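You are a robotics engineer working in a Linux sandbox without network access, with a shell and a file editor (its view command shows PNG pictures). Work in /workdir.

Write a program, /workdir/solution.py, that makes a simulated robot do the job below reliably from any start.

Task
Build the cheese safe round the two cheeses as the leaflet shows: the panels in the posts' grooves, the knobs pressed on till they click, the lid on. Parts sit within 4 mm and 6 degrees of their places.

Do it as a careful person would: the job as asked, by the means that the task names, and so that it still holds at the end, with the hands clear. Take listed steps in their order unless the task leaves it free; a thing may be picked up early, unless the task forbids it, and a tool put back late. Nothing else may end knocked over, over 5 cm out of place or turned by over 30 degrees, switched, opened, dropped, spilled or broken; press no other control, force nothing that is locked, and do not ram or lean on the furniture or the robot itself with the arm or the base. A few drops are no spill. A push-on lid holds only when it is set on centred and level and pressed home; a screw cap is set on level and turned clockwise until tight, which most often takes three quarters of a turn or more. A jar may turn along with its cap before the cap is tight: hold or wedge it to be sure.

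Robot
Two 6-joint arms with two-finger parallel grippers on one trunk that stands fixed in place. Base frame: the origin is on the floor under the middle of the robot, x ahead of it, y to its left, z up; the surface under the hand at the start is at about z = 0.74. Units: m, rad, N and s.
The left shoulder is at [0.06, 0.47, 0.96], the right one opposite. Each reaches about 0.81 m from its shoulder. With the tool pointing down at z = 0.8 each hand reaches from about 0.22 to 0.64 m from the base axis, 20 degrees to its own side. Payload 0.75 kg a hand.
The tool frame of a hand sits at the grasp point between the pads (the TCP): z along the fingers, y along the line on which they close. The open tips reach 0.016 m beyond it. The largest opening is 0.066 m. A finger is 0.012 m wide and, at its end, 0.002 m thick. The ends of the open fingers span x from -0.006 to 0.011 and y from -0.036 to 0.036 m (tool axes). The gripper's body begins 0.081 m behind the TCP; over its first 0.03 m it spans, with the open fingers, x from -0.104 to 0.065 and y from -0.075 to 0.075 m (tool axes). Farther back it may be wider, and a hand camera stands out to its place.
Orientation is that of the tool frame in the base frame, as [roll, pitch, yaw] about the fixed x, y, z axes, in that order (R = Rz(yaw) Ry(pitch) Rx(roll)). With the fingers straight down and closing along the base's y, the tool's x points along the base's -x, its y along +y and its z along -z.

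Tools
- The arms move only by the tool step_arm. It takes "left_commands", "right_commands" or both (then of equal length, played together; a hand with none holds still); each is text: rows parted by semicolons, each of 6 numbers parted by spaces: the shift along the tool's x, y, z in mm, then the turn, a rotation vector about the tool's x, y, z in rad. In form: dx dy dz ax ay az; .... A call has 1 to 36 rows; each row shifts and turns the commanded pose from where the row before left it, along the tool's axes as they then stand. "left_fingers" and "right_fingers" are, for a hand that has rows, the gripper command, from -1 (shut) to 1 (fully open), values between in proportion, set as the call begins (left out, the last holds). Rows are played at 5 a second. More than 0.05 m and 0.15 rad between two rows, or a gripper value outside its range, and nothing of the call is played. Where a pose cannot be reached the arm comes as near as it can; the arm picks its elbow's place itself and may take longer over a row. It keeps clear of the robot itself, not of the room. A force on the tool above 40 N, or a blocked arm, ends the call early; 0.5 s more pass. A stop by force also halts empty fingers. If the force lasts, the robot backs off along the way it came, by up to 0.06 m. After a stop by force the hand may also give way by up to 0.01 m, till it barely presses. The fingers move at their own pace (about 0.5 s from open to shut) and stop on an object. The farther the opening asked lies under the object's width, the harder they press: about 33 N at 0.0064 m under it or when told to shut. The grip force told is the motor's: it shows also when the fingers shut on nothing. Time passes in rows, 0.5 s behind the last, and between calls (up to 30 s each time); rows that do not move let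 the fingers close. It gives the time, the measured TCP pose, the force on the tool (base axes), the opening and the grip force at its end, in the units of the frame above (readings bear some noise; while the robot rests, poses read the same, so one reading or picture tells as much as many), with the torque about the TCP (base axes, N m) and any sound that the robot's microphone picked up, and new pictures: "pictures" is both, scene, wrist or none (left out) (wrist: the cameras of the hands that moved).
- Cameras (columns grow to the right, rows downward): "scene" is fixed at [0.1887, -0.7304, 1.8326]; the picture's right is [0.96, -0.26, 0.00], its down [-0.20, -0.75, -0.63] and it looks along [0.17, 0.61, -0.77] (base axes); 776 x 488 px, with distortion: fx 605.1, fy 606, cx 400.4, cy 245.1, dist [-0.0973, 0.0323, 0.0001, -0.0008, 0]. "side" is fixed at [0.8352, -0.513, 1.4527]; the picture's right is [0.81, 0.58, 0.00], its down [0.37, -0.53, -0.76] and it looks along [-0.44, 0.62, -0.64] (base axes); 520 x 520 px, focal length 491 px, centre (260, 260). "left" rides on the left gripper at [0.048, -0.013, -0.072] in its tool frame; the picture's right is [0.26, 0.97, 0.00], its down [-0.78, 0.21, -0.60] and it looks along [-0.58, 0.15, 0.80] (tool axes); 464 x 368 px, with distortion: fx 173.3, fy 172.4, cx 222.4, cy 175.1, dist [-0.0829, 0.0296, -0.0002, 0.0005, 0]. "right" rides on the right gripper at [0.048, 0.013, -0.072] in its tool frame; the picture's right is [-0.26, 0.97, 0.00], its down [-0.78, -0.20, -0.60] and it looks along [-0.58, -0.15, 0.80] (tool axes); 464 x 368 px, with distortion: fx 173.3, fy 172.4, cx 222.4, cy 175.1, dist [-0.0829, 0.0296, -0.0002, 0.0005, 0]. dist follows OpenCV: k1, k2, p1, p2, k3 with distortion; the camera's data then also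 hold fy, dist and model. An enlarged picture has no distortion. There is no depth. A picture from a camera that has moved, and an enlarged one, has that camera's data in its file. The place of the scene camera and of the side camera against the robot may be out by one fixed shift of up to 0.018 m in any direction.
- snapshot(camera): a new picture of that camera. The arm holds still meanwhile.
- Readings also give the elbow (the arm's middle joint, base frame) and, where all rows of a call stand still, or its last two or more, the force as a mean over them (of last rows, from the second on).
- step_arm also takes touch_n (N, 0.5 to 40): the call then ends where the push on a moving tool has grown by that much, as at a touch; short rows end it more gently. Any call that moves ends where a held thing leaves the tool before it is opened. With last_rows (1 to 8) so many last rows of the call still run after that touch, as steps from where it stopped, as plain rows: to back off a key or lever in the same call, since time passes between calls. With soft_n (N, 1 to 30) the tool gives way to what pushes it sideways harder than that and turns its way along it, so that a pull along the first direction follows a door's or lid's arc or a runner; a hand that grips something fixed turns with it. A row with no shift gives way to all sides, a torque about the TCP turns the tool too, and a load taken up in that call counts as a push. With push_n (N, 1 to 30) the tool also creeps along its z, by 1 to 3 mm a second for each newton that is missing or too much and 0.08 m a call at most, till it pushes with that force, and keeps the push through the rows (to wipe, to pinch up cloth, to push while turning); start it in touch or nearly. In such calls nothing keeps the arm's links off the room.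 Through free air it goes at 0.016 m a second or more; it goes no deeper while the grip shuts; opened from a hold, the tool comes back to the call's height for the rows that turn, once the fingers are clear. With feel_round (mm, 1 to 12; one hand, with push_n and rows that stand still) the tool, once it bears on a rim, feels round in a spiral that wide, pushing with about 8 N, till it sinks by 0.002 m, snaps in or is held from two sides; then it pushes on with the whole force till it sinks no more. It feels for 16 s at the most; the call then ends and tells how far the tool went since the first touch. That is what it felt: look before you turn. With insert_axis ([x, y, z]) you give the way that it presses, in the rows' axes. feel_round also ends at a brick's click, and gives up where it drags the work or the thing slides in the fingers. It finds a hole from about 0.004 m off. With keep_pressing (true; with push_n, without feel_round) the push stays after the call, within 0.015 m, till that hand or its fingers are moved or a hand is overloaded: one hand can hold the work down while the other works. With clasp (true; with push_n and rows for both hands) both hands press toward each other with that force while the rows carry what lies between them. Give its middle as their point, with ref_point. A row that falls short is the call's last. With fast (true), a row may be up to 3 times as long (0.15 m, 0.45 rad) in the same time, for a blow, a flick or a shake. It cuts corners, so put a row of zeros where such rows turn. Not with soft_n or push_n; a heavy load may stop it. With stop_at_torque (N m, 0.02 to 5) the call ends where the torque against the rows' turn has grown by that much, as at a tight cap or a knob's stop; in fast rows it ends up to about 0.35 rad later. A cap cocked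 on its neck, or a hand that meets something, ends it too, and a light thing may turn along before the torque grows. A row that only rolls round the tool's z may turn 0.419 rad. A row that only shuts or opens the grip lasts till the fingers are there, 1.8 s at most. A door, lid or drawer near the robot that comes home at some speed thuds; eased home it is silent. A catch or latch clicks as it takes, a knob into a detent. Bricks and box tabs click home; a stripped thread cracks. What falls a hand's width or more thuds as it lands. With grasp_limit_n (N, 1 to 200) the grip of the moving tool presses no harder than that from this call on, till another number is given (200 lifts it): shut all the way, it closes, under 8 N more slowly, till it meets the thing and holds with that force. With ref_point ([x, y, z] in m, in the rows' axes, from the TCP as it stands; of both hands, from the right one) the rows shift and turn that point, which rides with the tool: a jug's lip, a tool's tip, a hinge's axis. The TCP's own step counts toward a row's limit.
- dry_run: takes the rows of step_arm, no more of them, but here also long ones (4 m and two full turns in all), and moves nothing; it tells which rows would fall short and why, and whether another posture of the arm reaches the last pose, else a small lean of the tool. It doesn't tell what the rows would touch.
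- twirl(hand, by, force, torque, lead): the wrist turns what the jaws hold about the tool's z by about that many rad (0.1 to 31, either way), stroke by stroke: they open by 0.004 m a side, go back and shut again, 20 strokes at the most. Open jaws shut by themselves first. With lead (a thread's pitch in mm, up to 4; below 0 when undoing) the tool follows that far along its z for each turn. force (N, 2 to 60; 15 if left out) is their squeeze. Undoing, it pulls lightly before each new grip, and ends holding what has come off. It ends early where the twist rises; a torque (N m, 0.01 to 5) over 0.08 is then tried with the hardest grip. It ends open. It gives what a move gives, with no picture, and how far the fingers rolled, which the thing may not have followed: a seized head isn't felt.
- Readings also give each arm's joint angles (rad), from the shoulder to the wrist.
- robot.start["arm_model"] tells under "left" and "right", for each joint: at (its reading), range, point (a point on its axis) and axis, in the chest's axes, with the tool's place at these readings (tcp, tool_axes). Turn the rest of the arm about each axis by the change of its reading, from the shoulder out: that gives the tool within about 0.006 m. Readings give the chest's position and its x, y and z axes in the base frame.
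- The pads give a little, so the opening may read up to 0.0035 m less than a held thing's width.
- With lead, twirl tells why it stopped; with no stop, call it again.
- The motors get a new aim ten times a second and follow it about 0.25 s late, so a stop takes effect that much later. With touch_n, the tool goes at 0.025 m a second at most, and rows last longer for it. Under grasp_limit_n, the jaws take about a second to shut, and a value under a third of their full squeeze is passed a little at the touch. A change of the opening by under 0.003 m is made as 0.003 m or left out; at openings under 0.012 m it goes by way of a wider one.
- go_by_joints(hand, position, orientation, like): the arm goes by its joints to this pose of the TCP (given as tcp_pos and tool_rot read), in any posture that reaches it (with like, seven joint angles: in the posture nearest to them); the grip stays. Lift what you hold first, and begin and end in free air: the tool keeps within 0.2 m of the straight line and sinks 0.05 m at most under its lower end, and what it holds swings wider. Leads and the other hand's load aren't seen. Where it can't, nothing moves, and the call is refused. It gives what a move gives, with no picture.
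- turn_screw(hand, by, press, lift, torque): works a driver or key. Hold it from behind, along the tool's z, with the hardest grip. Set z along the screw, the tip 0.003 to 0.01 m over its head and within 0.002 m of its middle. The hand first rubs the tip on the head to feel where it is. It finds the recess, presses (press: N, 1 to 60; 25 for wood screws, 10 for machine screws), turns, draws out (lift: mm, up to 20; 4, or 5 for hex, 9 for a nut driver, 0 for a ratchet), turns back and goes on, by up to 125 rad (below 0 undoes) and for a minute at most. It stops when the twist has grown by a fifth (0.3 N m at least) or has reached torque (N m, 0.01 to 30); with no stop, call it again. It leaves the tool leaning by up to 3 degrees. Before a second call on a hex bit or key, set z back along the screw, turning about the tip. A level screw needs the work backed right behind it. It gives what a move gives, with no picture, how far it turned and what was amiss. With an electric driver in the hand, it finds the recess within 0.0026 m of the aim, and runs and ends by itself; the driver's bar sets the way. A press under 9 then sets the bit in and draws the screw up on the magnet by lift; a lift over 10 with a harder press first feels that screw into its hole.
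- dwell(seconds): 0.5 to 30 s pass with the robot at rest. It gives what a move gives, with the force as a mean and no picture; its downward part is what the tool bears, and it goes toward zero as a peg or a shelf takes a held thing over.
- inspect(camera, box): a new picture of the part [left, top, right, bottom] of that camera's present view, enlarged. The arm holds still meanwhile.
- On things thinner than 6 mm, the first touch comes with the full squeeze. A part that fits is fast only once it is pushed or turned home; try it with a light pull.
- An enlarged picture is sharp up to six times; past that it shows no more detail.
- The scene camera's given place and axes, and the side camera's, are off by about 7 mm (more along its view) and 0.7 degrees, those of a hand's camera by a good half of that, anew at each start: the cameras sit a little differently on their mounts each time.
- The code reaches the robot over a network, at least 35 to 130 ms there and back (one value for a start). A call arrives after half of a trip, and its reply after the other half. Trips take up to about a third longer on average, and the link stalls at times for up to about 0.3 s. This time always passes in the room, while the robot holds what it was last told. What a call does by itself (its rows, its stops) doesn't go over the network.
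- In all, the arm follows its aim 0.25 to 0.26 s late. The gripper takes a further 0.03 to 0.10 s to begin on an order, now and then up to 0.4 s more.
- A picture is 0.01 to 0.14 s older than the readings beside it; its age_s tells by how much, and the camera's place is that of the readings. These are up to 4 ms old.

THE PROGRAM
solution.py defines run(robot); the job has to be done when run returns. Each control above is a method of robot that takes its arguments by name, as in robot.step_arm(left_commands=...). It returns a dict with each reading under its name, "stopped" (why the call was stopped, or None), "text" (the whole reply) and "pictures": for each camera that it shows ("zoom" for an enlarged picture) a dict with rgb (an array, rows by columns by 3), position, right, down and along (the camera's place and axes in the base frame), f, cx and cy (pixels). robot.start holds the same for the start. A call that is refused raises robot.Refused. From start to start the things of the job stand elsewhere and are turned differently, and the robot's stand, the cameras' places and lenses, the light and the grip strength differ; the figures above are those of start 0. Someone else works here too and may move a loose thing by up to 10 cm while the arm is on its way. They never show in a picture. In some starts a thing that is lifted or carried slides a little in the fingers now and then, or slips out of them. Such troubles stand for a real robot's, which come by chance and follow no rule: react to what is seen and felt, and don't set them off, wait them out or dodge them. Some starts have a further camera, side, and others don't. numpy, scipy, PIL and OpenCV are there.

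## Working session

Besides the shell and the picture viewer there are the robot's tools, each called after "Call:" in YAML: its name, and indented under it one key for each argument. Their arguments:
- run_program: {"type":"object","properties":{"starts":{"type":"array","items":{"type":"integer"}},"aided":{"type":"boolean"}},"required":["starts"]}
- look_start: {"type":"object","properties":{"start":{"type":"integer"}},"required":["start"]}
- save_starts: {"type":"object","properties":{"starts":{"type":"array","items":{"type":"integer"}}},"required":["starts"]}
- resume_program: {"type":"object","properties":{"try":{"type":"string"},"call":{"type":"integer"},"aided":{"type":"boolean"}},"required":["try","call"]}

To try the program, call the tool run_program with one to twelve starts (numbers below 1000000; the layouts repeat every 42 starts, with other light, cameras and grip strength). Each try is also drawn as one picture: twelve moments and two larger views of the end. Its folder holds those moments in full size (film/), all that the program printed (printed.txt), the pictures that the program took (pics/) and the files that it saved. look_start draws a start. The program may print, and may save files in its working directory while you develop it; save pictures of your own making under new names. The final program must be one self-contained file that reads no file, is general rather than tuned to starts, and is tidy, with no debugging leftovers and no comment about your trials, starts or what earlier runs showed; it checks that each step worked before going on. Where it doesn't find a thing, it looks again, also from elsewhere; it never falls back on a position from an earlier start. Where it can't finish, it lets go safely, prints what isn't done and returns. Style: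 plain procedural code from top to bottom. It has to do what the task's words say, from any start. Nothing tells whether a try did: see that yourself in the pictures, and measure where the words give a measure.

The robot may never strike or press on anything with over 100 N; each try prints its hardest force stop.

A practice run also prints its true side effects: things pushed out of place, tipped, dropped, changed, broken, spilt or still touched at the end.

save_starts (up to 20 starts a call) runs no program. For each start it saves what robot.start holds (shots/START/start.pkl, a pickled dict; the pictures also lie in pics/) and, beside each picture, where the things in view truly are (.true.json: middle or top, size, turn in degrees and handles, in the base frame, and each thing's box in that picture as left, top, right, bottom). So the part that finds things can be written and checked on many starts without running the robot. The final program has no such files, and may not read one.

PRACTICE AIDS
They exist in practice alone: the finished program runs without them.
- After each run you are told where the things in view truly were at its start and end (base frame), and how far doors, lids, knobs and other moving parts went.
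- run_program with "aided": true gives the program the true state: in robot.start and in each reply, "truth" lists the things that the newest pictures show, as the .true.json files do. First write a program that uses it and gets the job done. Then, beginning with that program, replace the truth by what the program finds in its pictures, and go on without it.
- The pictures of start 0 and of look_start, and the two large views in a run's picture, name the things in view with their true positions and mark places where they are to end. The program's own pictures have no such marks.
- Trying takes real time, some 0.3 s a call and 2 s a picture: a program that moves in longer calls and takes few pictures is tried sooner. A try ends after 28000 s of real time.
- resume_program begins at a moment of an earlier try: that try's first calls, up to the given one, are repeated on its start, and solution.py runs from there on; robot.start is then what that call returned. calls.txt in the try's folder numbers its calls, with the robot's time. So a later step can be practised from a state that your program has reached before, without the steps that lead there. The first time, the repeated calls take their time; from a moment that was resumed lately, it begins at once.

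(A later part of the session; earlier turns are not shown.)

```bash
cd /workdir/dev/src && cat 00_head* 10_geo* 20_shapes* 30_arm*
```

```text
"""Builds the cheese safe as its leaflet shows.

The arms are first calibrated against the base, as the hand cameras see it.  The parts are found by colour and
measured by fitting edge models to the pictures.  The base is slid to where the arms reach all of it.  Then each
part is picked, measured in the hand, set in and checked: saucers, cheeses, posts, panels, frame, knobs and lid.
"""
import functools
import itertools

import cv2
import numpy as np
from scipy.optimize import least_squares
from scipy.spatial import ConvexHull
from scipy.spatial.transform import Rotation

TABLE = 0.74
MM = 0.001
HANDS = ('left', 'right')
OTHER = {'left': 'right', 'right': 'left'}

LINK = {}      # the robot and its last reply
ARM = {}       # per hand: joints, calibration, friction, what it holds
CAMERA = {}    # per camera: lens, place, colour of the table
THINGS = []    # everything that is known on the table
ROOM = {}      # fixed obstacles


class Trouble(Exception):
    """A step did not work as planned."""
# ---------------------------------------------------------------- geometry

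def rx(a):
    c, s = np.cos(a), np.sin(a)
    return np.array([[1, 0, 0], [0, c, -s], [0, s, c]])


def ry(a):
    c, s = np.cos(a), np.sin(a)
    return np.array([[c, 0, s], [0, 1, 0], [-s, 0, c]])


def rz(a):
    c, s = np.cos(a), np.sin(a)
    return np.array([[c, -s, 0], [s, c, 0], [0, 0, 1]])


def pose(R=None, p=(0, 0, 0)):
    T = np.eye(4)
    if R is not None:
        T[:3, :3] = R
    T[:3, 3] = p
    return T


def shift(x=0.0, y=0.0, z=0.0):
    return pose(None, (x, y, z))


def inv(T):
    return pose(T[:3, :3].T, -T[:3, :3].T @ T[:3, 3])


def apply(T, X):
    return X @ T[:3, :3].T + T[:3, 3]


def twist(x):
    """The pose with shift x[:3] and rotation vector x[3:]."""
    return pose(cv2.Rodrigues(np.array(x[3:], float))[0], x[:3])


def untwist(T):
    return np.r_[T[:3, 3], Rotation.from_matrix(T[:3, :3]).as_rotvec()]


def between(A, B, share):
    return A @ twist(untwist(inv(A) @ B) * share)


def yaw_of(T):
    return np.arctan2(T[1, 0] - T[0, 1], T[0, 0] + T[1, 1])


def lean_of(T):
    return np.arccos(np.clip(T[2, 2], -1, 1))


def norm(v):
    return np.linalg.norm(v, axis=-1)


def unit(v):
    return v / np.maximum(norm(v), 1e-12)[..., None]


def downward(point, yaw=0.0, tilt=0.0):
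    """Tool pose with the fingers down, closing level; tilt leans them towards the heading yaw."""
    return pose(rz(yaw) @ ry(np.pi - tilt), point)
# ---------------------------------------------------------------- shapes (drawn in mm)
# A shape has edges (two ends and two face normals) to fit to pictures, convex solids that hide and
# collide, and points on its skin that are tested against the solids of other shapes.

WOOD, YELLOW, RED, GREEN, DARK, BARE = range(6)
FACES = 28


def square(half, z, at=(0, 0), half_y=None):
    half_y = half if half_y is None else half_y
    return np.array([[at[0] + i * half, at[1] + j * half_y, z] for i, j in ((1, -1), (1, 1), (-1, 1), (-1, -1))], float)


def circle(radius, z, at=(0, 0), n=36):
    a = np.arange(n) * 2 * np.pi / n
    return np.c_[at[0] + radius * np.cos(a), at[1] + radius * np.sin(a), np.full(n, z)]


def block(low, high):
    return np.array(list(itertools.product(*zip(low, high))), float)


def loft(loops, first=-1, last=1):
    """Edges of the skin through the loops; first and last tell whether the end faces look up or down."""
    L = np.array(loops, float)
    N, n = np.roll(L, -1, 1), L.shape[1]
    F = unit(np.cross(N[1:] - L[:-1], L[1:] - N[:-1]))
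    C = np.concatenate([np.tile((0, 0, first), (1, n, 1)), F, np.tile((0, 0, last), (1, n, 1))])
    around = np.stack([L, N, C[:-1], C[1:]], 2).reshape(-1, 4, 3)
    along = np.stack([L[:-1], L[1:], F, np.roll(F, 1, 1)], 2).reshape(-1, 4, 3)
    return np.concatenate([around, along])


def lathe(profile, at=(0, 0), first=-1, last=1):
    return loft([circle(r, z, at) for r, z in profile], first, last)


def drums(profile):
    return [np.r_[circle(*a, n=12), circle(*b, n=12)] for a, b in zip(profile, profile[1:])]


def fourfold(items):
    return [np.array(item, float) @ rz(k * np.pi / 2).T for k in range(4) for item in items]


def make_shape(hulls, skins=(), gap=8, smooth=None):
    """hulls: the corners of each solid; skins: (colour, edges) pairs; gap: spacing of the skin points.

    Skins of the colour smooth show only their outlines.
    """
    planes, balls, points = [], [], []
    for corners in hulls:
        hull = ConvexHull(corners)
        faces = np.unique(np.round(hull.equations, 5) + 0.0, axis=0)
        planes.append(np.r_[faces, np.tile((0, 0, 0, -1e4), (FACES - len(faces), 1))])
        middle = (corners.min(0) + corners.max(0)) / 2
        balls.append(np.r_[middle, norm(corners - middle).max()])
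        for a, b, c in corners[hull.simplices]:
            n = int(min(max(norm(a - b), norm(b - c), norm(c - a)) / gap, 24)) + 1
            points += [(i * a + j * b + (n - i - j) * c) / n for i in range(n + 1) for j in range(n + 1 - i)]
    points = np.array(points)
    points = points[np.argsort(-norm(points - points.mean(0)), kind='stable')]
    points = points[np.unique(np.round(points / gap), axis=0, return_index=True)[1]]
    edges = np.concatenate([e for _, e in skins] + [np.zeros((0, 4, 3))])
    tint = np.array([tint for tint, e in skins for _ in e], int)
    return dict(planes=np.array(planes) * (1, 1, 1, MM), balls=np.array(balls) * MM, points=points * MM,
                corners=np.concatenate(hulls) * MM, edges=edges * np.array([MM, MM, 1, 1])[:, None],
                tint=tint, sharp=((edges[:, 2] * edges[:, 3]).sum(1) < 0.85) & (tint != smooth))


def base_shape():
    wall = lambda z: np.concatenate(fourfold([[(76.7, -69.7, z), (76.7, 69.7, z), (69.7, 69.7, z)]]))
    wood = [loft([square(100.1, 1), square(100.1, 27.8)]), loft([wall(27.8), wall(10)], 1)]
    wood += fourfold([loft([square(9, 27.8, (85, 85)), square(7.4, 26, (85, 85))], 1)[:4]])
    rings = [lathe([(35.2, 10.2), (35.2, 13.3), (31.9, 13.3), (31.9, 10.2)], (a, a), -1, -1) for a in (31, -31)]
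    hulls = [block((-100, -100, 0), (100, 100, 10))]
    hulls += fourfold([block((76.5, -70, 0), (100, 70, 28)), block((69.5, 69.5, 0), (100, 100, 28))])
    return make_shape(hulls, [(WOOD, e) for e in wood] + [(GREEN, e) for e in rings], 14, GREEN)


def frame_shape():
    wood = [loft([square(100, 0), square(100, 12)]), loft([square(70, 12), square(70, 0)], 1, -1)]
    wood += fourfold([loft([square(6.8, 12, (85, 85)), square(4.8, 10, (85, 85))], 1)[:4]])
    return make_shape(fourfold([block((70, -100, 0), (100, 100, 12))]), [(WOOD, e) for e in wood], 14)


def post_shape():
    """Its origin is at the shoulder; the grooves face +x and +y."""
    section = lambda g, z: np.array([(x, y, z) for x, y in (
        (13, -13), (13, -g), (6, -g), (6, g), (13, g), (13, 13),
        (g, 13), (g, 6), (-g, 6), (-g, 13), (-13, 13), (-13, -13))], float)
    peg = [(4, 116), (4, 136), (1, 139)]
    wood = [loft([section(3.6, 0), section(3.6, 112), section(5.5, 116)]),
            loft([square(7, -17), square(7, 0)]), lathe(peg, first=1)]
    hulls = [block((-13, -13, 0), (6, 6, 116)), block((-7, -7, -17), (7, 7, 0)), drums(peg)[0]]
    hulls += [np.array([(i * x, j * y, z) for g, z in ((3.6, 0), (3.6, 112), (5.5, 116))
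                        for x in (g, 13) for y in (g, 13)]) for i, j in ((1, 1), (1, -1), (-1, 1))]
    return make_shape(hulls, [(WOOD, e) for e in wood])


def panel_shape():
    """It stands on its lower edge, along x."""
    outline = lambda t: np.array([(x, z, t) for x, z in (
        (76.5, 0), (78.5, 2), (78.5, 113), (76.5, 115), (-76.5, 115), (-78.5, 113), (-78.5, 2), (-76.5, 0))])
    window = loft([square(60.5, t, (0, 57.5), 39.5) for t in (3, -3)], 1, -1)[:8]
    upright = rx(np.pi / 2).T
    green = np.concatenate([loft([outline(-3), outline(3)]), window]) @ upright
    return make_shape([np.r_[outline(-3), outline(3)] @ upright], [(GREEN, green)], 12)


def lid_shape():
    handle = [(10, 14.5), (10, 24), (12.2, 31.8), (9.7, 36), (2, 37)]
    green = [loft([square(68.5, 0), square(68.5, 8)]), loft([square(73.6, 8), square(73.6, 14.5)])]
    hulls = [block((-68.5, -68.5, 0), (68.5, 68.5, 8)), block((-73.6, -73.6, 8), (73.6, 73.6, 14.5))]
    return make_shape(hulls + drums(handle[:4]), [(GREEN, e) for e in green] + [(WOOD, lathe(handle, first=1))], 12)


def saucer_shape():
    rim = [(33 + 1.9 * np.cos(a), 18.4 + 1.9 * np.sin(a)) for a in np.radians(np.arange(-15, 166, 30))]
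    profile = [(29.7, 0), (29.7, 4)] + rim + [(27, 4.5)]
    wall = [(29.5, 0), (34.8, 19.5), (31.4, 19.5), (26, 0)]
    hulls = [np.array([(r * np.cos(a), r * np.sin(a), z) for r, z in wall for a in (k * np.pi / 8, (k + 1) * np.pi / 8)])
             for k in range(16)]
    return make_shape(hulls + drums([(30, 0), (30, 4)]), [(RED, lathe(profile))])


def round_shape(tint, profile):
    return make_shape(drums(profile), [(tint, lathe(profile))], 6, tint)


def rack_shape(half_x, half_y):
    edges = loft([square(half_x, 0, half_y=half_y), square(half_x, 22, half_y=half_y)])
    return make_shape([block((-half_x, -half_y, 0), (half_x, half_y, 22))], [(DARK, edges)], 20)


SHAPE = dict(
    base=base_shape(), frame=frame_shape(), post=post_shape(), panel=panel_shape(), lid=lid_shape(),
    saucer=saucer_shape(), post_rack=rack_shape(110, 25), panel_rack=rack_shape(92, 83),
    cheese=round_shape(YELLOW, [(21, 0), (23.7, 4.4), (24.4, 20), (24.1, 37.7), (21.8, 42.9), (18.8, 44.2)]),
    knob=round_shape(RED, [(8.2, 0), (11, 15.3), (10.2, 20), (6, 22)]))

# The arm's own shapes: a finger is drawn for the +y side with its pad at y = 0.
FINGER = make_shape([
    np.r_[block((-3, 0, 16), (8, 2.5, 16)), block((-6, 0, 0), (11, 10, 0)), block((-26, 4, -50), (28, 29, -50))],
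    np.r_[block((-26, 4, -50), (28, 29, -50)), block((-26, 4, -100), (28, 43, -70))]], gap=5)
PALM = make_shape([block((-40, -62, -110), (32, 62, -70)), block((-45, -35, -225), (32, 35, -110)),
                   block((-113, -24, -143), (-45, 24, -94)), block((32, -27, -95), (64, 27, -66))], gap=16)
FOREARM = make_shape([block((-30, -35, -20), (30, 35, 320))], gap=30)
UPPER_ARM = make_shape([block((-30, -45, -30), (80, 45, 320))], gap=30)


def solids(items):
    """The solids of (shape, pose) pairs in the base frame: their face planes and their enclosing balls."""
    planes, balls = [np.zeros((0, FACES, 4))], [np.zeros((0, 4))]
    for shape, T in items:
        normal = shape['planes'][..., :3] @ T[:3, :3].T
        planes.append(np.dstack([normal, shape['planes'][..., 3] - normal @ T[:3, 3]]))
        balls.append(np.c_[apply(T, shape['balls'][:, :3]), shape['balls'][:, 3]])
    return np.concatenate(planes), np.concatenate(balls)


def distances(points, scene, limit=0.03):
    """Each point's distance (at most limit) from the solids; below zero inside one."""
    planes, balls = scene
    near = norm(np.clip(balls[:, :3], points.min(0), points.max(0)) - balls[:, :3]) < balls[:, 3] + limit
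    planes, balls = planes[near], balls[near]
    apart = (points ** 2).sum(1)[:, None] - 2 * points @ balls[:, :3].T + (balls[:, :3] ** 2).sum(1)
    out = np.full(len(points), limit)
    for faces, close in zip(planes, (apart < (balls[:, 3] + limit) ** 2).T):
        out[close] = np.minimum(out[close], (faces[:, :3] @ points[close].T + faces[:, 3:]).max(0))
    return out


def clearance(points, scene, limit=0.03):
    return distances(points, scene, limit).min()


def hidden(points, eye, scene):
    """Which points the solids hide from the eye."""
    planes, balls = scene
    outside = (planes @ np.r_[eye, 1]).max(1) > 0
    planes, balls = planes[outside], balls[outside]
    ray, to_ball = unit(points - eye), balls[:, :3] - eye
    along = ray @ to_ball.T
    i, k = np.nonzero(((to_ball ** 2).sum(1) - along ** 2 < balls[:, 3] ** 2)
                      & (along - balls[:, 3] < norm(points - eye)[:, None]))
    at_point = (planes[k] @ np.c_[points[i], np.ones(len(i))][..., None])[..., 0] + 0.4 * MM
    at_eye = (planes @ np.r_[eye, 1])[k] + 0.4 * MM
    cut = at_point / np.where(at_point == at_eye, 1e-9, at_point - at_eye)
    enter = np.where(at_point > 0, np.where(at_eye > 0, 2, cut), 0).max(1, initial=0)
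    leave = np.where((at_point <= 0) & (at_eye > 0), cut, 1).min(1, initial=1)
    return np.bincount(i[enter < leave], minlength=len(points)) > 0
# ---------------------------------------------------------------- arm model
# Joint vectors are in terms of the readings.  An arm's calibration turns them into true poses: it holds
# joint offsets (6), the camera's shift on the hand (6), the shoulder's shift (6) and each joint's sag (6).

TURN = {'left': -1.0, 'right': 1.0}
SHOULDER = {'left': np.array([0.06, 0.47, 0.96]), 'right': np.array([0.06, -0.47, 0.96])}
ELBOW_OUT, LINK_LENGTH, HAND_LENGTH = 0.05955, 0.3, 0.1998
JOINT_LOW = np.array([-1.7, -1.2, 0.42, -2.3, 0.25, -2.9])
JOINT_HIGH = np.array([2.2, 1.12, 2.7, 2.3, 2.05, 2.9])
CALIBRATION_SPREAD = np.r_[0.02, 0.01, 0.01, [0.05] * 3, 0.003, 0.003, 0.007, [0.005] * 3,
                           0.008, 0.008, 0.003, [0.004] * 3, 1e-5, 0.0005, 0.001, [0.003] * 3]
OPENING = 0.066


def links(hand, q):
    """Poses of upper arm, forearm and tool of the ideal arm."""
    s = TURN[hand]
    upper = pose(rz(s * q[0]) @ ry(q[1]), SHOULDER[hand])
    fore = upper @ pose(ry(q[2]), (ELBOW_OUT, 0, LINK_LENGTH))
    R = rz(s * q[3]) @ ry(q[4]) @ rz(s * q[5])
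    return upper, fore, fore @ pose(R, R[:, 2] * HAND_LENGTH + (0, 0, LINK_LENGTH))


def joint_axes(hand, q):
    """A point on each joint's axis, the axes, and the tool pose of the ideal arm."""
    s = TURN[hand]
    upper, fore, tool = links(hand, q)
    wrist = tool[:3, 3] - HAND_LENGTH * tool[:3, 2]
    points = np.array([upper[:3, 3], upper[:3, 3], fore[:3, 3], wrist, wrist, wrist])
    pitch = fore[:3, :3] @ rz(s * q[3])[:, 1]
    return points, np.array([(0, 0, s), upper[:3, 1], upper[:3, 1], s * fore[:3, 2], pitch, s * tool[:3, 2]]), tool


def weight_torque(hand, q):
    points, axes, tool = joint_axes(hand, q)
    upper = points[1] + 0.7 * (points[2] - points[1])
    fore = (points[2] + points[3]) / 2
    palm = points[3] + 0.09 * tool[:3, 2] - 0.01 * tool[:3, 0]
    arm = 0.9 * (palm - points)
    arm[:3] += 0.8 * (fore - points[:3])
    arm[:2] += 0.8 * (upper - points[:2])
    return 9.81 * (axes[:, 1] * arm[:, 0] - axes[:, 0] * arm[:, 1])


def ideal_joints(hand, T):
    """Joints of the ideal arm (elbow up, wrist bent down) for a tool pose, or None out of reach."""
    s = TURN[hand]
    w = T[:3, 3] - HAND_LENGTH * T[:3, 2] - SHOULDER[hand]
    a, b, crook = np.hypot(ELBOW_OUT, LINK_LENGTH), LINK_LENGTH, np.arctan2(ELBOW_OUT, LINK_LENGTH)
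    c = (w @ w - a * a - b * b) / (2 * a * b)
    if abs(c) > 1:
        return None
    heading, bend = np.arctan2(w[1], w[0]), np.arccos(c)
    rise = np.arctan2(np.hypot(w[0], w[1]), w[2]) - np.arctan2(b * np.sin(bend), a + b * c)
    M = (rz(heading) @ ry(rise + bend)).T @ T[:3, :3]
    return np.array([s * heading, rise - crook, bend + crook, s * np.arctan2(M[1, 2], M[0, 2]),
                     np.arccos(np.clip(M[2, 2], -1, 1)), s * np.arctan2(M[2, 1], -M[2, 0])])


def root_of(hand, cal):
    return pose(None, SHOULDER[hand]) @ twist(cal[12:18]) @ pose(None, -SHOULDER[hand])


def tool_at(hand, q=None, cal=None):
    """The true tool pose at these joint readings (the present ones if left out)."""
    q = ARM[hand]['q'] if q is None else q
    cal = ARM[hand]['cal'] if cal is None else cal
    return root_of(hand, cal) @ links(hand, q + cal[:6] + cal[18:] * weight_torque(hand, q))[2]


def eye_of(hand, cal=None):
    """The hand camera's pose in the tool frame."""
    return CAMERA[hand]['mount'] @ twist((ARM[hand]['cal'] if cal is None else cal)[6:12])


def joints_for(hand, T, slack=0.0):
    """The joint readings that put the tool truly at T, or None beyond the joints' working range."""
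    cal = ARM[hand]['cal']
    q = ideal_joints(hand, inv(root_of(hand, cal)) @ T)
    if q is None:
        return None
    q = q - cal[:6]
    q = q - cal[18:] * weight_torque(hand, q)
    return q if np.all(q > JOINT_LOW - slack) and np.all(q < JOINT_HIGH + slack) else None


def finger_shapes(T, width):
    mirror = pose(np.diag([1.0, -1.0, 1.0]))
    return [(FINGER, T @ shift(y=width / 2)), (FINGER, T @ mirror @ shift(y=width / 2))]


def arm_shapes(hand):
    arm, T = ARM[hand], tool_at(hand)
    upper, fore, _ = links(hand, arm['q'])
    return finger_shapes(T, arm['width']) + [(PALM, T), (FOREARM, fore), (UPPER_ARM, upper)]


def read_tool(reply, hand):
    return pose(Rotation.from_euler('xyz', reply[hand + '_tool_rot']).as_matrix(), reply[hand + '_tcp_pos'])


def take_readings(reply):
    """Notes a reply.  The coarse joint readings are refined with the tool pose; held things move along."""
    LINK['reply'] = reply
    for hand in HANDS:
        q = np.delete(np.array(reply[hand + '_joint angles'], float), 2)
        points, axes, tool = joint_axes(hand, q)
        seen = read_tool(reply, hand)
        miss = np.r_[seen[:3, 3] - tool[:3, 3], untwist(seen @ inv(tool))[3:]]
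        noise = np.repeat([0.15 * MM, 0.001], 3)
        J = np.c_[np.cross(axes, tool[:3, 3] - points), axes].T / noise[:, None]
        q += np.linalg.solve(J.T @ J + np.eye(6) / 0.0006 ** 2, J.T @ (miss / noise))
        ARM[hand].update(q=q, width=reply[hand + '_gripper_width'])
        if ARM[hand]['held']:
            ARM[hand]['held']['pose'] = tool_at(hand) @ ARM[hand]['grip']
    return reply
```

```bash
cd /workdir/dev/src && cat 40_vision* 45_search* 50_motion*
```

```text
# ---------------------------------------------------------------- pictures

def lens_of(picture):
    return dict(f=np.array([picture['f'], picture.get('fy', picture['f'])]), dist=picture.get('dist'),
                centre=np.array([picture['cx'], picture['cy']]), size=np.array(picture['rgb'].shape[1::-1]))


def place_of(picture):
    axes = np.array([picture['right'], picture['down'], picture['along']]).T
    return pose(Rotation.from_matrix(axes).as_matrix(), picture['position'])


def pixels(lens, points):
    """Pixels of points given in the camera's frame; far outside the picture for those out of sight."""
    xy = points[:, :2] / np.maximum(points[:, 2:], 1e-4)
    if lens['dist'] is not None:
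        k1, k2, p1, p2, _ = lens['dist']
        x, y = np.clip(xy, -3, 3).T
        r2 = x * x + y * y
        g = 1 + k1 * r2 + k2 * r2 * r2
        xy = np.c_[x * g + 2 * p1 * x * y + p2 * (r2 + 2 * x * x), y * g + p1 * (r2 + 2 * y * y) + 2 * p2 * x * y]
    return np.where(points[:, 2:] > 0.005, np.clip(xy * lens['f'] + lens['centre'], -1e4, 1e4), -1e4)


def inside(lens, uv, border=3):
    return np.all((uv > border) & (uv < lens['size'] - 1 - border), 1)


def camera_pose(name, q=None):
    return tool_at(name, q) @ eye_of(name) if name in HANDS else CAMERA[name]['pose']


def take_picture(name, points=None, border=8):
    """A picture from a camera: its whole view, or enlarged round the points (None if they are out of sight)."""
    if points is None:
        picture = LINK['robot'].snapshot(camera=name)['pictures'][name]
    else:
        lens = CAMERA[name]['lens']
        uv = pixels(lens, apply(inv(camera_pose(name)), points))
        uv = uv[inside(lens, uv, -20)]
        if len(uv) < 3:
            return None
        low, high = uv.min(0) - border, uv.max(0) + border
        half = np.maximum((high - low) / 2, lens['size'] / 12)
        low, high = np.maximum((low + high) / 2 - half, 0), np.minimum((low + high) / 2 + half, lens['size'])
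        picture = LINK['robot'].inspect(camera=name, box=[int(v) for v in (*low, *high)])['pictures']['zoom']
    return dict(name=name, rgb=picture['rgb'], lens=lens_of(picture), pose=camera_pose(name), blurred={},
                q=ARM[name]['q'] if name in HANDS else None, robot=arm_shapes('left') + arm_shapes('right'))


def note_table_colour(picture):
    """The table's colour in a camera's whole view is its white for all later pictures."""
    spots = np.array([(x, y, TABLE) for x in np.arange(0.3, 0.68, 0.01) for y in np.arange(-0.4, 0.7, 0.01)])
    uv = pixels(picture['lens'], apply(inv(picture['pose']), spots))
    u, v = uv[inside(picture['lens'], uv)].astype(int).T
    rgb = picture['rgb'][v, u] + 2.0
    pale = (rgb.min(1) > 0.6 * rgb.max(1)) & (rgb.max(1) > 70)
    CAMERA[picture['name']]['white'] = np.median(rgb[pale], 0) if pale.sum() > 50 else np.array([160.0, 150, 135])


def colours(picture):
    """How much each pixel looks like wood, yellow, red, green, dark and the bare table."""
    if 'colours' not in picture:
        rgb = (cv2.GaussianBlur(picture['rgb'].astype(np.float32), (0, 0), 0.7) + 2) / CAMERA[picture['name']]['white']
        r, g, b = np.moveaxis(rgb, 2, 0)
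        hue = np.degrees(np.arctan2(0.866 * (g - b), r - (g + b) / 2))
        hue = np.where(hue < -90, hue + 360, hue)
        value = rgb.max(2)
        strength = 1 - rgb.min(2) / value
        band = lambda *edges: np.interp(hue, edges, (0, 1, 1, 0))
        vivid = np.interp(strength, (0.25, 0.42), (0, 1)) * np.interp(value, (0.08, 0.16), (0, 1))
        green = np.interp(strength, (0.14, 0.28), (0, 1)) * np.interp(value, (0.05, 0.1), (0, 1)) * band(80, 110, 185, 205)
        pale = (1 - vivid) * (1 - green)
        lit = np.interp(value, (0.36, 0.56), (0, 1))
        picture['colours'] = np.dstack([vivid * band(12, 21, 45, 54), vivid * band(26, 34, 65, 75),
                                        vivid * band(-25, -12, 17, 25), green, pale * (1 - lit), pale * lit]).astype(np.float32)
    return picture['colours']


def blurred(picture, level):
    """The picture with shadows evened out and colour stressed, blurred for a search at this level."""
    if level not in picture['blurred']:
        root = np.sqrt(cv2.GaussianBlur(picture['rgb'].astype(np.float32), (0, 0), 0.7 * 2 ** level) + 4)
        picture['blurred'][level] = 2 * root - root.mean(2, keepdims=True)
    return picture['blurred'][level]


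# ---------------------------------------------------------------- fitting edge models

def shapes_of(things):
    return [(SHAPE[thing['kind']], thing['pose']) for thing in things]


def edge_samples(items, picture, others, most=700):
    """Points on the edges of (shape, pose) pairs that the picture should show.

    Gives the points, their pixels, the edge normals in the picture (pointing into the shape) and their colours.
    """
    lens, view, eye = picture['lens'], inv(picture['pose']), picture['pose'][:3, 3]
    E = np.concatenate([np.concatenate([apply(T, s['edges'][:, :2]), s['edges'][:, 2:] @ T[:3, :3].T], 1) for s, T in items])
    tint = np.concatenate([shape['tint'] for shape, _ in items])
    facing = (E[:, 2:] * unit(eye - E[:, :2].mean(1))[:, None]).sum(2)
    shown = (facing.prod(1) < 0) | np.concatenate([shape['sharp'] for shape, _ in items]) & (facing.min(1) > 0)
    E, tint = E[shown], tint[shown]
    length = norm(unit(E[:, 0] - eye) - unit(E[:, 1] - eye)) * lens['f'][0]
    total = np.r_[0, np.cumsum(length)]
    at = np.arange(1.5, total[-1], max(3.0, total[-1] / (4 * most)))
    k = np.searchsorted(total, at) - 1
    X = E[k, 0] + (E[k, 1] - E[k, 0]) * ((at - total[k]) / length[k])[:, None]
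    keep = np.flatnonzero(inside(lens, pixels(lens, apply(view, X))))
    keep = keep[~hidden(X[keep], eye, solids(items + others + picture['robot']))]
    keep = keep[::len(keep) // most + 1]
    X, k = X[keep], k[keep]
    uv = pixels(lens, apply(view, X))
    normal = unit(pixels(lens, apply(view, X + 1e-4 * unit(E[k, 1] - E[k, 0]))) - uv)[:, ::-1] * (1, -1)
    inward = pixels(lens, apply(view, X - 1e-4 * (E[k, 2] + E[k, 3]))) - uv
    return X, uv, normal * np.where((normal * inward).sum(1) < 0, -1, 1)[:, None], tint[k]


def tint_at(picture, uv, tint):
    u, v = np.moveaxis(np.clip(np.round(uv), 0, picture['lens']['size'] - 1).astype(int), -1, 0)
    return colours(picture)[v, u, tint]


def edge_candidates(picture, uv, normal, tint, sigma):
    """The strongest picture edges along each normal, within 3 sigma: their offsets (pixels) and weights."""
    level = int(max(0, np.ceil(np.log2(sigma / 3))))
    step = 0.5 * 2 ** level
    n = int(3 * sigma / step) + 6
    offsets = np.arange(-n, n + 1) * step
    profile = 0
    for aside in (-3 * step, 0, 3 * step):
        g = (uv[:, None] + normal[:, None] * offsets[:, None] + aside * normal[:, None, ::-1] * (1, -1)).astype(np.float32)
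        profile = profile + cv2.remap(blurred(picture, level), g[..., 0], g[..., 1], cv2.INTER_LINEAR,
                                      borderMode=cv2.BORDER_REPLICATE) / 3
    slope = norm(profile[:, 2:] - profile[:, :-2])
    before, here, after = slope[:, :-2], slope[:, 1:-1], slope[:, 2:]
    peaks = np.where((here > before) & (here >= after) & (here > 0.15), here, 0)
    best = np.argsort(-peaks, 1)[:, :5]
    before, peaks, after = (np.take_along_axis(a, best, 1) for a in (before, peaks, after))
    found = offsets[2:-2][best] + (peaks > 0) * 0.5 * step * (before - after) / np.minimum(before - 2 * peaks + after, -1e-6)
    own = tint_at(picture, uv[:, None] + normal[:, None] * (found + 1 + 2 * step)[..., None], tint[:, None])
    return found, np.minimum(peaks, 1) * (0.25 + 0.75 * own)


def fit_edges(items, pictures, frame, spread, others=(), widths=(4, 2.5, 1.5, 1, 0.6, 0.4, 0.3), gauge=None):
    """Moves the (shape, pose) pairs as one body till their edges lie on those in the pictures.

    spread: how far the body may be off along and about the axes of frame; widths: the search widths in mm.
    Pictures from other cameras than gauge may be off by a shift of their own.  Gives the motion, the share of
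    the edge points that were matched (the worst over the level directions), the share that has the right colour,
    and the information on the motion.
    """
    size = 6 + 2 * len(pictures)
    prior = np.diag(1 / np.r_[spread, np.repeat([1e-6 if gauge in (None, p['name']) else 1.5 * MM for p in pictures], 2)] ** 2)
    x, result = np.zeros(size), dict(motion=np.eye(4), match=0.0, colour=0.0, count=0, info=np.zeros((6, 6)))
    for width in widths:
        motion, parts = frame @ twist(x[:6]) @ inv(frame), []
        moved = [(shape, motion @ T) for shape, T in items]
        for i, picture in enumerate(pictures):
            X, uv, normal, tint = edge_samples(moved, picture, list(others))
            if len(X) < 12:
                continue
            seen = apply(inv(picture['pose']), X)
            scale = picture['lens']['f'][0] / seen[:, 2:]
            uv = uv + x[6 + 2 * i:8 + 2 * i] * scale
            sigma = max(0.8, width * MM * np.median(scale))
            found, weight = edge_candidates(picture, uv, normal, tint, sigma)
            push = (np.c_[normal, -(normal * seen[:, :2]).sum(1) / seen[:, 2]] * scale) @ picture['pose'][:3, :3].T @ frame[:3, :3]
            J = np.zeros((len(X), size))
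            J[:, :6] = np.c_[push, np.cross(apply(inv(frame), X) - x[:3], push)]
            J[:, 6 + 2 * i:8 + 2 * i] = normal * scale
            parts.append((J / sigma, found / sigma, weight, tint_at(picture, uv + 2 * normal, tint)))
        if not parts:
            return result
        J, found, weight, own = (np.concatenate(a) for a in zip(*parts))
        step = np.zeros(size)
        for _ in range(6):
            w = weight * np.exp(-0.5 * (found - (J @ step)[:, None]) ** 2)
            w /= w.sum(1, keepdims=True) + 0.08
            info = J.T @ (J * w.sum(1)[:, None]) / 6
            step = np.linalg.solve(info + prior, J.T @ (w * found).sum(1) / 6 - prior @ x)
        x[:3], x[6:] = x[:3] + step[:3], x[6:] + step[6:]
        x[3:6] = untwist(twist(step[:6]) @ twist(x[:6]))[3:]
        info[6:, 6:] += prior[6:, 6:]
        even = np.linalg.eigvals(np.linalg.solve(J[:, :2].T @ J[:, :2] + np.eye(2), 6 * info[:2, :2])).real.min()
        result = dict(motion=frame @ twist(x[:6]) @ inv(frame), match=even, colour=own.mean(), count=len(own),
                      info=info[:6, :6] - info[:6, 6:] @ np.linalg.solve(info[6:, 6:], info[6:, :6]))
    return result
# ---------------------------------------------------------------- searching by colour

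CELL = 2.5 * MM
WHOLE_TABLE = (0.18, -0.62, 0.84, 0.88)
TINT = dict(base=WOOD, frame=WOOD, post=WOOD, panel=GREEN, lid=GREEN, saucer=RED, knob=RED, cheese=YELLOW,
            post_rack=DARK, panel_rack=DARK)


def around(point, reach):
    return point[0] - reach, point[1] - reach, point[0] + reach, point[1] + reach


def free_of_robot(picture):
    """A coarse mask (one cell for 8 pixels each way) of where the arms do not stand in the picture."""
    if 'free' not in picture:
        lens = picture['lens']
        u, v = np.meshgrid(np.arange(4.0, lens['size'][0] + 8, 8), np.arange(4.0, lens['size'][1] + 8, 8))
        xy = (np.c_[u.ravel(), v.ravel()] - lens['centre']) / lens['f']
        xy = cv2.undistortPoints(xy[:, None], np.eye(3), lens['dist'])[:, 0]
        far = apply(picture['pose'], 2 * np.c_[xy, np.ones(len(xy))])
        picture['free'] = ~hidden(far, picture['pose'][:3, 3], solids(picture['robot'])).reshape(u.shape)
    return picture['free']


def layer(pictures, tint, z, area):
    """For a level grid at height z: from -1 where some view sees past it to 1 where all views show the colour."""
    x, y = np.meshgrid(np.arange(area[0], area[2], CELL), np.arange(area[1], area[3], CELL))
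    points = np.c_[x.ravel(), y.ravel(), np.full(x.size, z)]
    yes, no = np.zeros(x.size), np.zeros(x.size)
    for picture in pictures:
        uv = pixels(picture['lens'], apply(inv(picture['pose']), points))
        seen = np.flatnonzero(inside(picture['lens'], uv, 0))
        u, v = np.round(uv[seen]).astype(int).T
        c = colours(picture)[v, u] * free_of_robot(picture)[v // 8, u // 8, None]
        yes[seen] += c[:, tint]
        no[seen] += 3 * c[:, BARE] + 0.6 * (c[:, :BARE].max(1) - c[:, tint])
    return ((yes - no) / (yes + no + 0.5)).reshape(x.shape).astype(np.float32)


def stencil(items, z):
    """A cut through shapes that stand round the origin: positive within them, negative on a rim outside."""
    planes, balls = solids(items)
    n = int(max(norm(apply(T, shape['corners'])[:, :2]).max() for shape, T in items) / CELL) + 6
    x, y = np.meshgrid(*[np.arange(-n, n + 1) * CELL] * 2)
    points = np.stack([x, y, np.full(x.shape, z), np.ones(x.shape)], 2)
    distance = np.min([(points @ faces.T).max(2) for faces in planes], 0)
    within = distance < 0.5 * MM
    gap = cv2.distanceTransform((~within).astype(np.uint8), cv2.DIST_L2, 3) * CELL
    rim = (gap > 4 * MM) & (gap < 12 * MM)
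    return (within / within.sum() - rim / rim.sum()).astype(np.float32)


def search(cuts, pictures, area, yaws, count=1, apart=0.03):
    """Where shapes fit the colours best, as (score up to 1, level pose) pairs.

    cuts: (colour, height, stencil) triples; the pose carries the stencils' origin to the place found.
    """
    pad = max(len(cut) for _, _, cut in cuts) // 2
    wide = np.array(area) + np.array([-1, -1, 1, 1]) * pad * CELL
    layers = [layer(pictures, tint, z, wide) for tint, z, _ in cuts]
    scores = []
    for yaw in yaws:
        total = 0
        for image, (_, _, cut) in zip(layers, cuts):
            turn = cv2.getRotationMatrix2D((len(cut) // 2, len(cut) // 2), -np.degrees(yaw), 1)
            total = total + cv2.filter2D(image, -1, cv2.warpAffine(cut, turn, cut.shape))
        scores.append(total[pad:-pad, pad:-pad] / (2 * len(cuts)))
    best, which, found = np.max(scores, 0), np.argmax(scores, 0), []
    for _ in range(count):
        j, i = np.unravel_index(best.argmax(), best.shape)
        found.append((float(best[j, i]), pose(rz(yaws[which[j, i]]), (area[0] + i * CELL, area[1] + j * CELL, 0))))
        cv2.circle(best, (int(i), int(j)), int(apart / CELL), -1, -1)
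    return found


def cuts_of(things, origin=np.eye(4)):
    """Colour cuts through each kind among the things, with the given level pose as their origin."""
    cuts = []
    for kind in sorted({thing['kind'] for thing in things}):
        items = [(shape, inv(origin) @ T) for shape, T in shapes_of([t for t in things if t['kind'] == kind])]
        heights = apply(items[0][1], items[0][0]['corners'])[:, 2]
        shares = dict(base=[0.2], lid=[0.3], saucer=[0.15], post=[0.45, 0.75], panel=[0.92, 0.97]).get(kind, [0.5])
        for z in heights.min() + np.ptp(heights) * np.array(shares):
            cuts.append((TINT[kind], z, stencil(items, z)))
    return cuts
# ---------------------------------------------------------------- moving

PARK = {'left': downward((0.22, 0.56, 1.08), 0.3), 'right': downward((0.22, -0.56, 1.08), -0.3)}


def friction_lag(hand, q, way):
    """How far the command has to lead each joint that moves the given way (1 or -1)."""
    load = abs(weight_torque(hand, q)[1])
    ahead = np.array([0.003, 0.008 - 0.0017 * load, 0.004, 0.004, 0.004, 0.004]) + ARM[hand]['lag'][0]
    back = np.array([-0.003, -0.014 - 0.0037 * load, -0.011, -0.004, -0.004, -0.004]) + ARM[hand]['lag'][1]
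    return np.where(way > 0, ahead, back)


def send(hand, aims, fingers=None, **options):
    """Commands a series of joint aims, one row each.  Tells whether they were all played."""
    arm, rows = ARM[hand], []
    last = arm['command']
    for aim in aims:
        T = links(hand, aim)[2]
        whole = untwist(inv(last) @ T)
        n = int(max(norm(whole[:3]) / 0.048, norm(whole[3:]) / 0.145)) + 1
        rows += [between(last, T, (k + 1) / n) for k in range(n)]
        last = T
    if fingers is not None:
        options[hand + '_fingers'] = float(np.clip(2 * fingers / OPENING - 1, -1, 1))
    for first in range(0, len(rows), 36):
        poses = [arm['command']] + rows[first:first + 36]
        steps = [untwist(inv(A) @ B) for A, B in zip(poses, poses[1:])]
        options[hand + '_commands'] = ';'.join('%.4f %.4f %.4f %.6f %.6f %.6f' % (*s[:3] / MM, *s[3:]) for s in steps)
        reply = take_readings(LINK['robot'].step_arm(**options))
        if reply['stopped']:
            arm.update(command=read_tool(reply, hand), aim=arm['q'])
            return False
        arm['command'] = poses[-1]
    arm['aim'] = aims[-1]
    return True


def anchor(hand, q):
    """Goes by joints to q; after that the robot's commanded pose is known exactly."""
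    T = links(hand, q)[2]
    take_readings(LINK['robot'].go_by_joints(
        hand=hand, position=T[:3, 3].tolist(), orientation=Rotation.from_matrix(T[:3, :3]).as_euler('xyz').tolist(),
        like=np.insert(q, 2, 0).tolist()))
    ARM[hand].update(command=T, aim=q)


def follow(hand, path, learn=True, **options):
    """Moves through joint vectors, one a row, leading each joint by its friction.  Tells whether it got through."""
    arm = ARM[hand]
    start = mark = arm['q']
    aim, way, aims = arm['aim'], np.zeros(6), []
    for q in path:
        moves = np.abs(q - mark) > 0.0008
        way = np.where(moves, np.sign(q - mark), way)
        lag = friction_lag(hand, q, way)
        if len(path) == 1:
            lag = way * np.maximum(way * lag - 0.0015, way * (aim - mark))
        aim, mark = np.where(moves, q + lag, aim), np.where(moves, q, mark)
        aims.append(aim)
    if not send(hand, aims + [aim], **options):
        return False
    if learn:
        surplus = np.clip(aim - arm['q'] - friction_lag(hand, arm['q'], way), -0.008, 0.008)
        for side, sign in enumerate((1, -1)):
            arm['lag'][side] += 0.3 * surplus * ((way == sign) & (np.abs(arm['q'] - start) > 0.004))
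    return True


def rest(hand, rows=1, **options):
    return send(hand, [ARM[hand]['aim']] * rows, **options)


def travel_of(hand, a, b):
    """Roughly how far the hand and what it holds sweep between two joint vectors."""
    return float(norm((a - b) * (0.5, 0.55, 0.45, 0.25, 0.3, 0.17)))


def straight(hand, A, B, step):
    """Joint vectors along the straight line from one tool pose to another, or None if it leaves the reach."""
    whole = untwist(inv(A) @ B)
    n = int(max(norm(whole[:3]), 0.2 * norm(whole[3:])) / step) + 1
    path = [joints_for(hand, between(A, B, (k + 1) / n), 0.08) for k in range(n)]
    return None if any(q is None for q in path) else path


def glide(hand, T, step=0.012, **options):
    """Moves the tool straight to T.  Tells whether it got through without a stop."""
    path = straight(hand, tool_at(hand), T, step)
    if path is None:
        raise Trouble('a straight move is out of reach')
    return follow(hand, path, **options)


def settle(hand, T, points=np.zeros((1, 3)), within=0.8 * MM, tries=5):
    """Nudges the joints till the given points of the tool frame lie where they do with the tool at T."""
    for _ in range(tries):
        miss = (apply(tool_at(hand), points) - apply(T, points)) * (1, 1, 0.6)
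        if norm(miss).max() < within or not glide(hand, T):
            return


# ---------------------------------------------------------------- keeping clear

def obstacles(hand, leave_out=()):
    """The solids that a hand has to keep clear of."""
    things = [t for t in THINGS if t is not ARM[hand]['held'] and not any(t is s for s in leave_out)]
    return solids(shapes_of(things) + list(ROOM.values()) + arm_shapes(OTHER[hand]))


def hand_points(width, load=None, grip=None):
    """Skin points in the tool frame: of the hand at this opening, and of a thing held at the pose grip."""
    items = finger_shapes(np.eye(4), width) + [(PALM, np.eye(4))]
    if load is not None:
        items.append((SHAPE[load['kind']], grip))
    return np.concatenate([apply(T, shape['points']) for shape, T in items])


def room_at(hand, q, points, scene):
    forearm = apply(links(hand, q)[1], FOREARM['points'])
    return min(clearance(apply(tool_at(hand, q), points), scene), clearance(forearm, scene))


def find_route(hand, goal, width):
    """Joint vectors to pass on straight joint moves that lead clear of everything to goal."""
    arm, scene = ARM[hand], obstacles(hand)
    points = hand_points(width, arm['held'], arm['grip'])
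    ends = [(q, room_at(hand, q, points, scene)) for q in (arm['q'], goal)]

    def clear(a, b):
        n = int(travel_of(hand, a, b) / 0.015) + 1
        for share in sorted(np.arange(1, n + 1) / n, key=lambda s: (s * 7.3) % 1):
            q = a + (b - a) * share
            need = min([0.022] + [room - 0.002 + 0.15 * travel_of(hand, q, end) for end, room in ends])
            if room_at(hand, q, points, scene) < need:
                return False
        return True

    if clear(arm['q'], goal):
        return [goal]
    trees, random = ([[arm['q']]], [[goal]]), np.random.default_rng(0)
    for attempt in range(400):
        own, other = trees[attempt % 2], trees[1 - attempt % 2]
        branch = own[random.integers(len(own))] if attempt > 40 else own[0]
        T = tool_at(hand, branch[-1])
        step = random.uniform((-0.03, -0.03, 0.02), (0.03, 0.03, 0.18))
        step += unit((SHOULDER[hand] - T[:3, 3]) * (1, 1, 0)) * random.uniform(-0.02, 0.12) * (attempt > 6)
        q = joints_for(hand, shift(*step) @ T)
        if q is None or not clear(branch[-1], q):
            continue
        own.append(branch + [q])
        for match in sorted(other, key=lambda b: travel_of(hand, q, b[-1]) - 3 * tool_at(hand, b[-1])[2, 3])[:2]:
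            if clear(q, match[-1]):
                route = own[-1] + match[::-1]
                return (route[::-1] if attempt % 2 else route)[1:]
    raise Trouble('no free way for the %s arm' % hand)


def travel(hand, T, fingers=None):
    """Takes the tool through free air to T, setting off and arriving gently."""
    arm, goal = ARM[hand], joints_for(hand, T, 0.05)
    if goal is None:
        raise Trouble('out of reach for the %s arm' % hand)
    route = np.array([arm['q']] + find_route(hand, goal, max(arm['width'], fingers or 0)))
    marks = np.r_[0, np.cumsum([travel_of(hand, a, b) + 1e-9 for a, b in zip(route, route[1:])])]
    path, done = [], 0.0
    while done < marks[-1]:
        done += min(0.024 if arm['held'] else 0.034, 0.006 + 0.6 * done, 0.005 + 0.45 * (marks[-1] - done))
        path.append(np.array([np.interp(done, marks, column) for column in route.T]))
    if not follow(hand, path, fingers=fingers):
        raise Trouble('the %s arm was stopped: %s' % (hand, LINK['reply']['stopped']))
    if travel_of(hand, arm['q'], goal) > 0.025:
        anchor(hand, arm['q'])
        raise Trouble('the %s arm did not arrive' % hand)


def park(hand):
    if norm(tool_at(hand)[:3, 3] - PARK[hand][:3, 3]) > 0.05:
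        travel(hand, PARK[hand])
```

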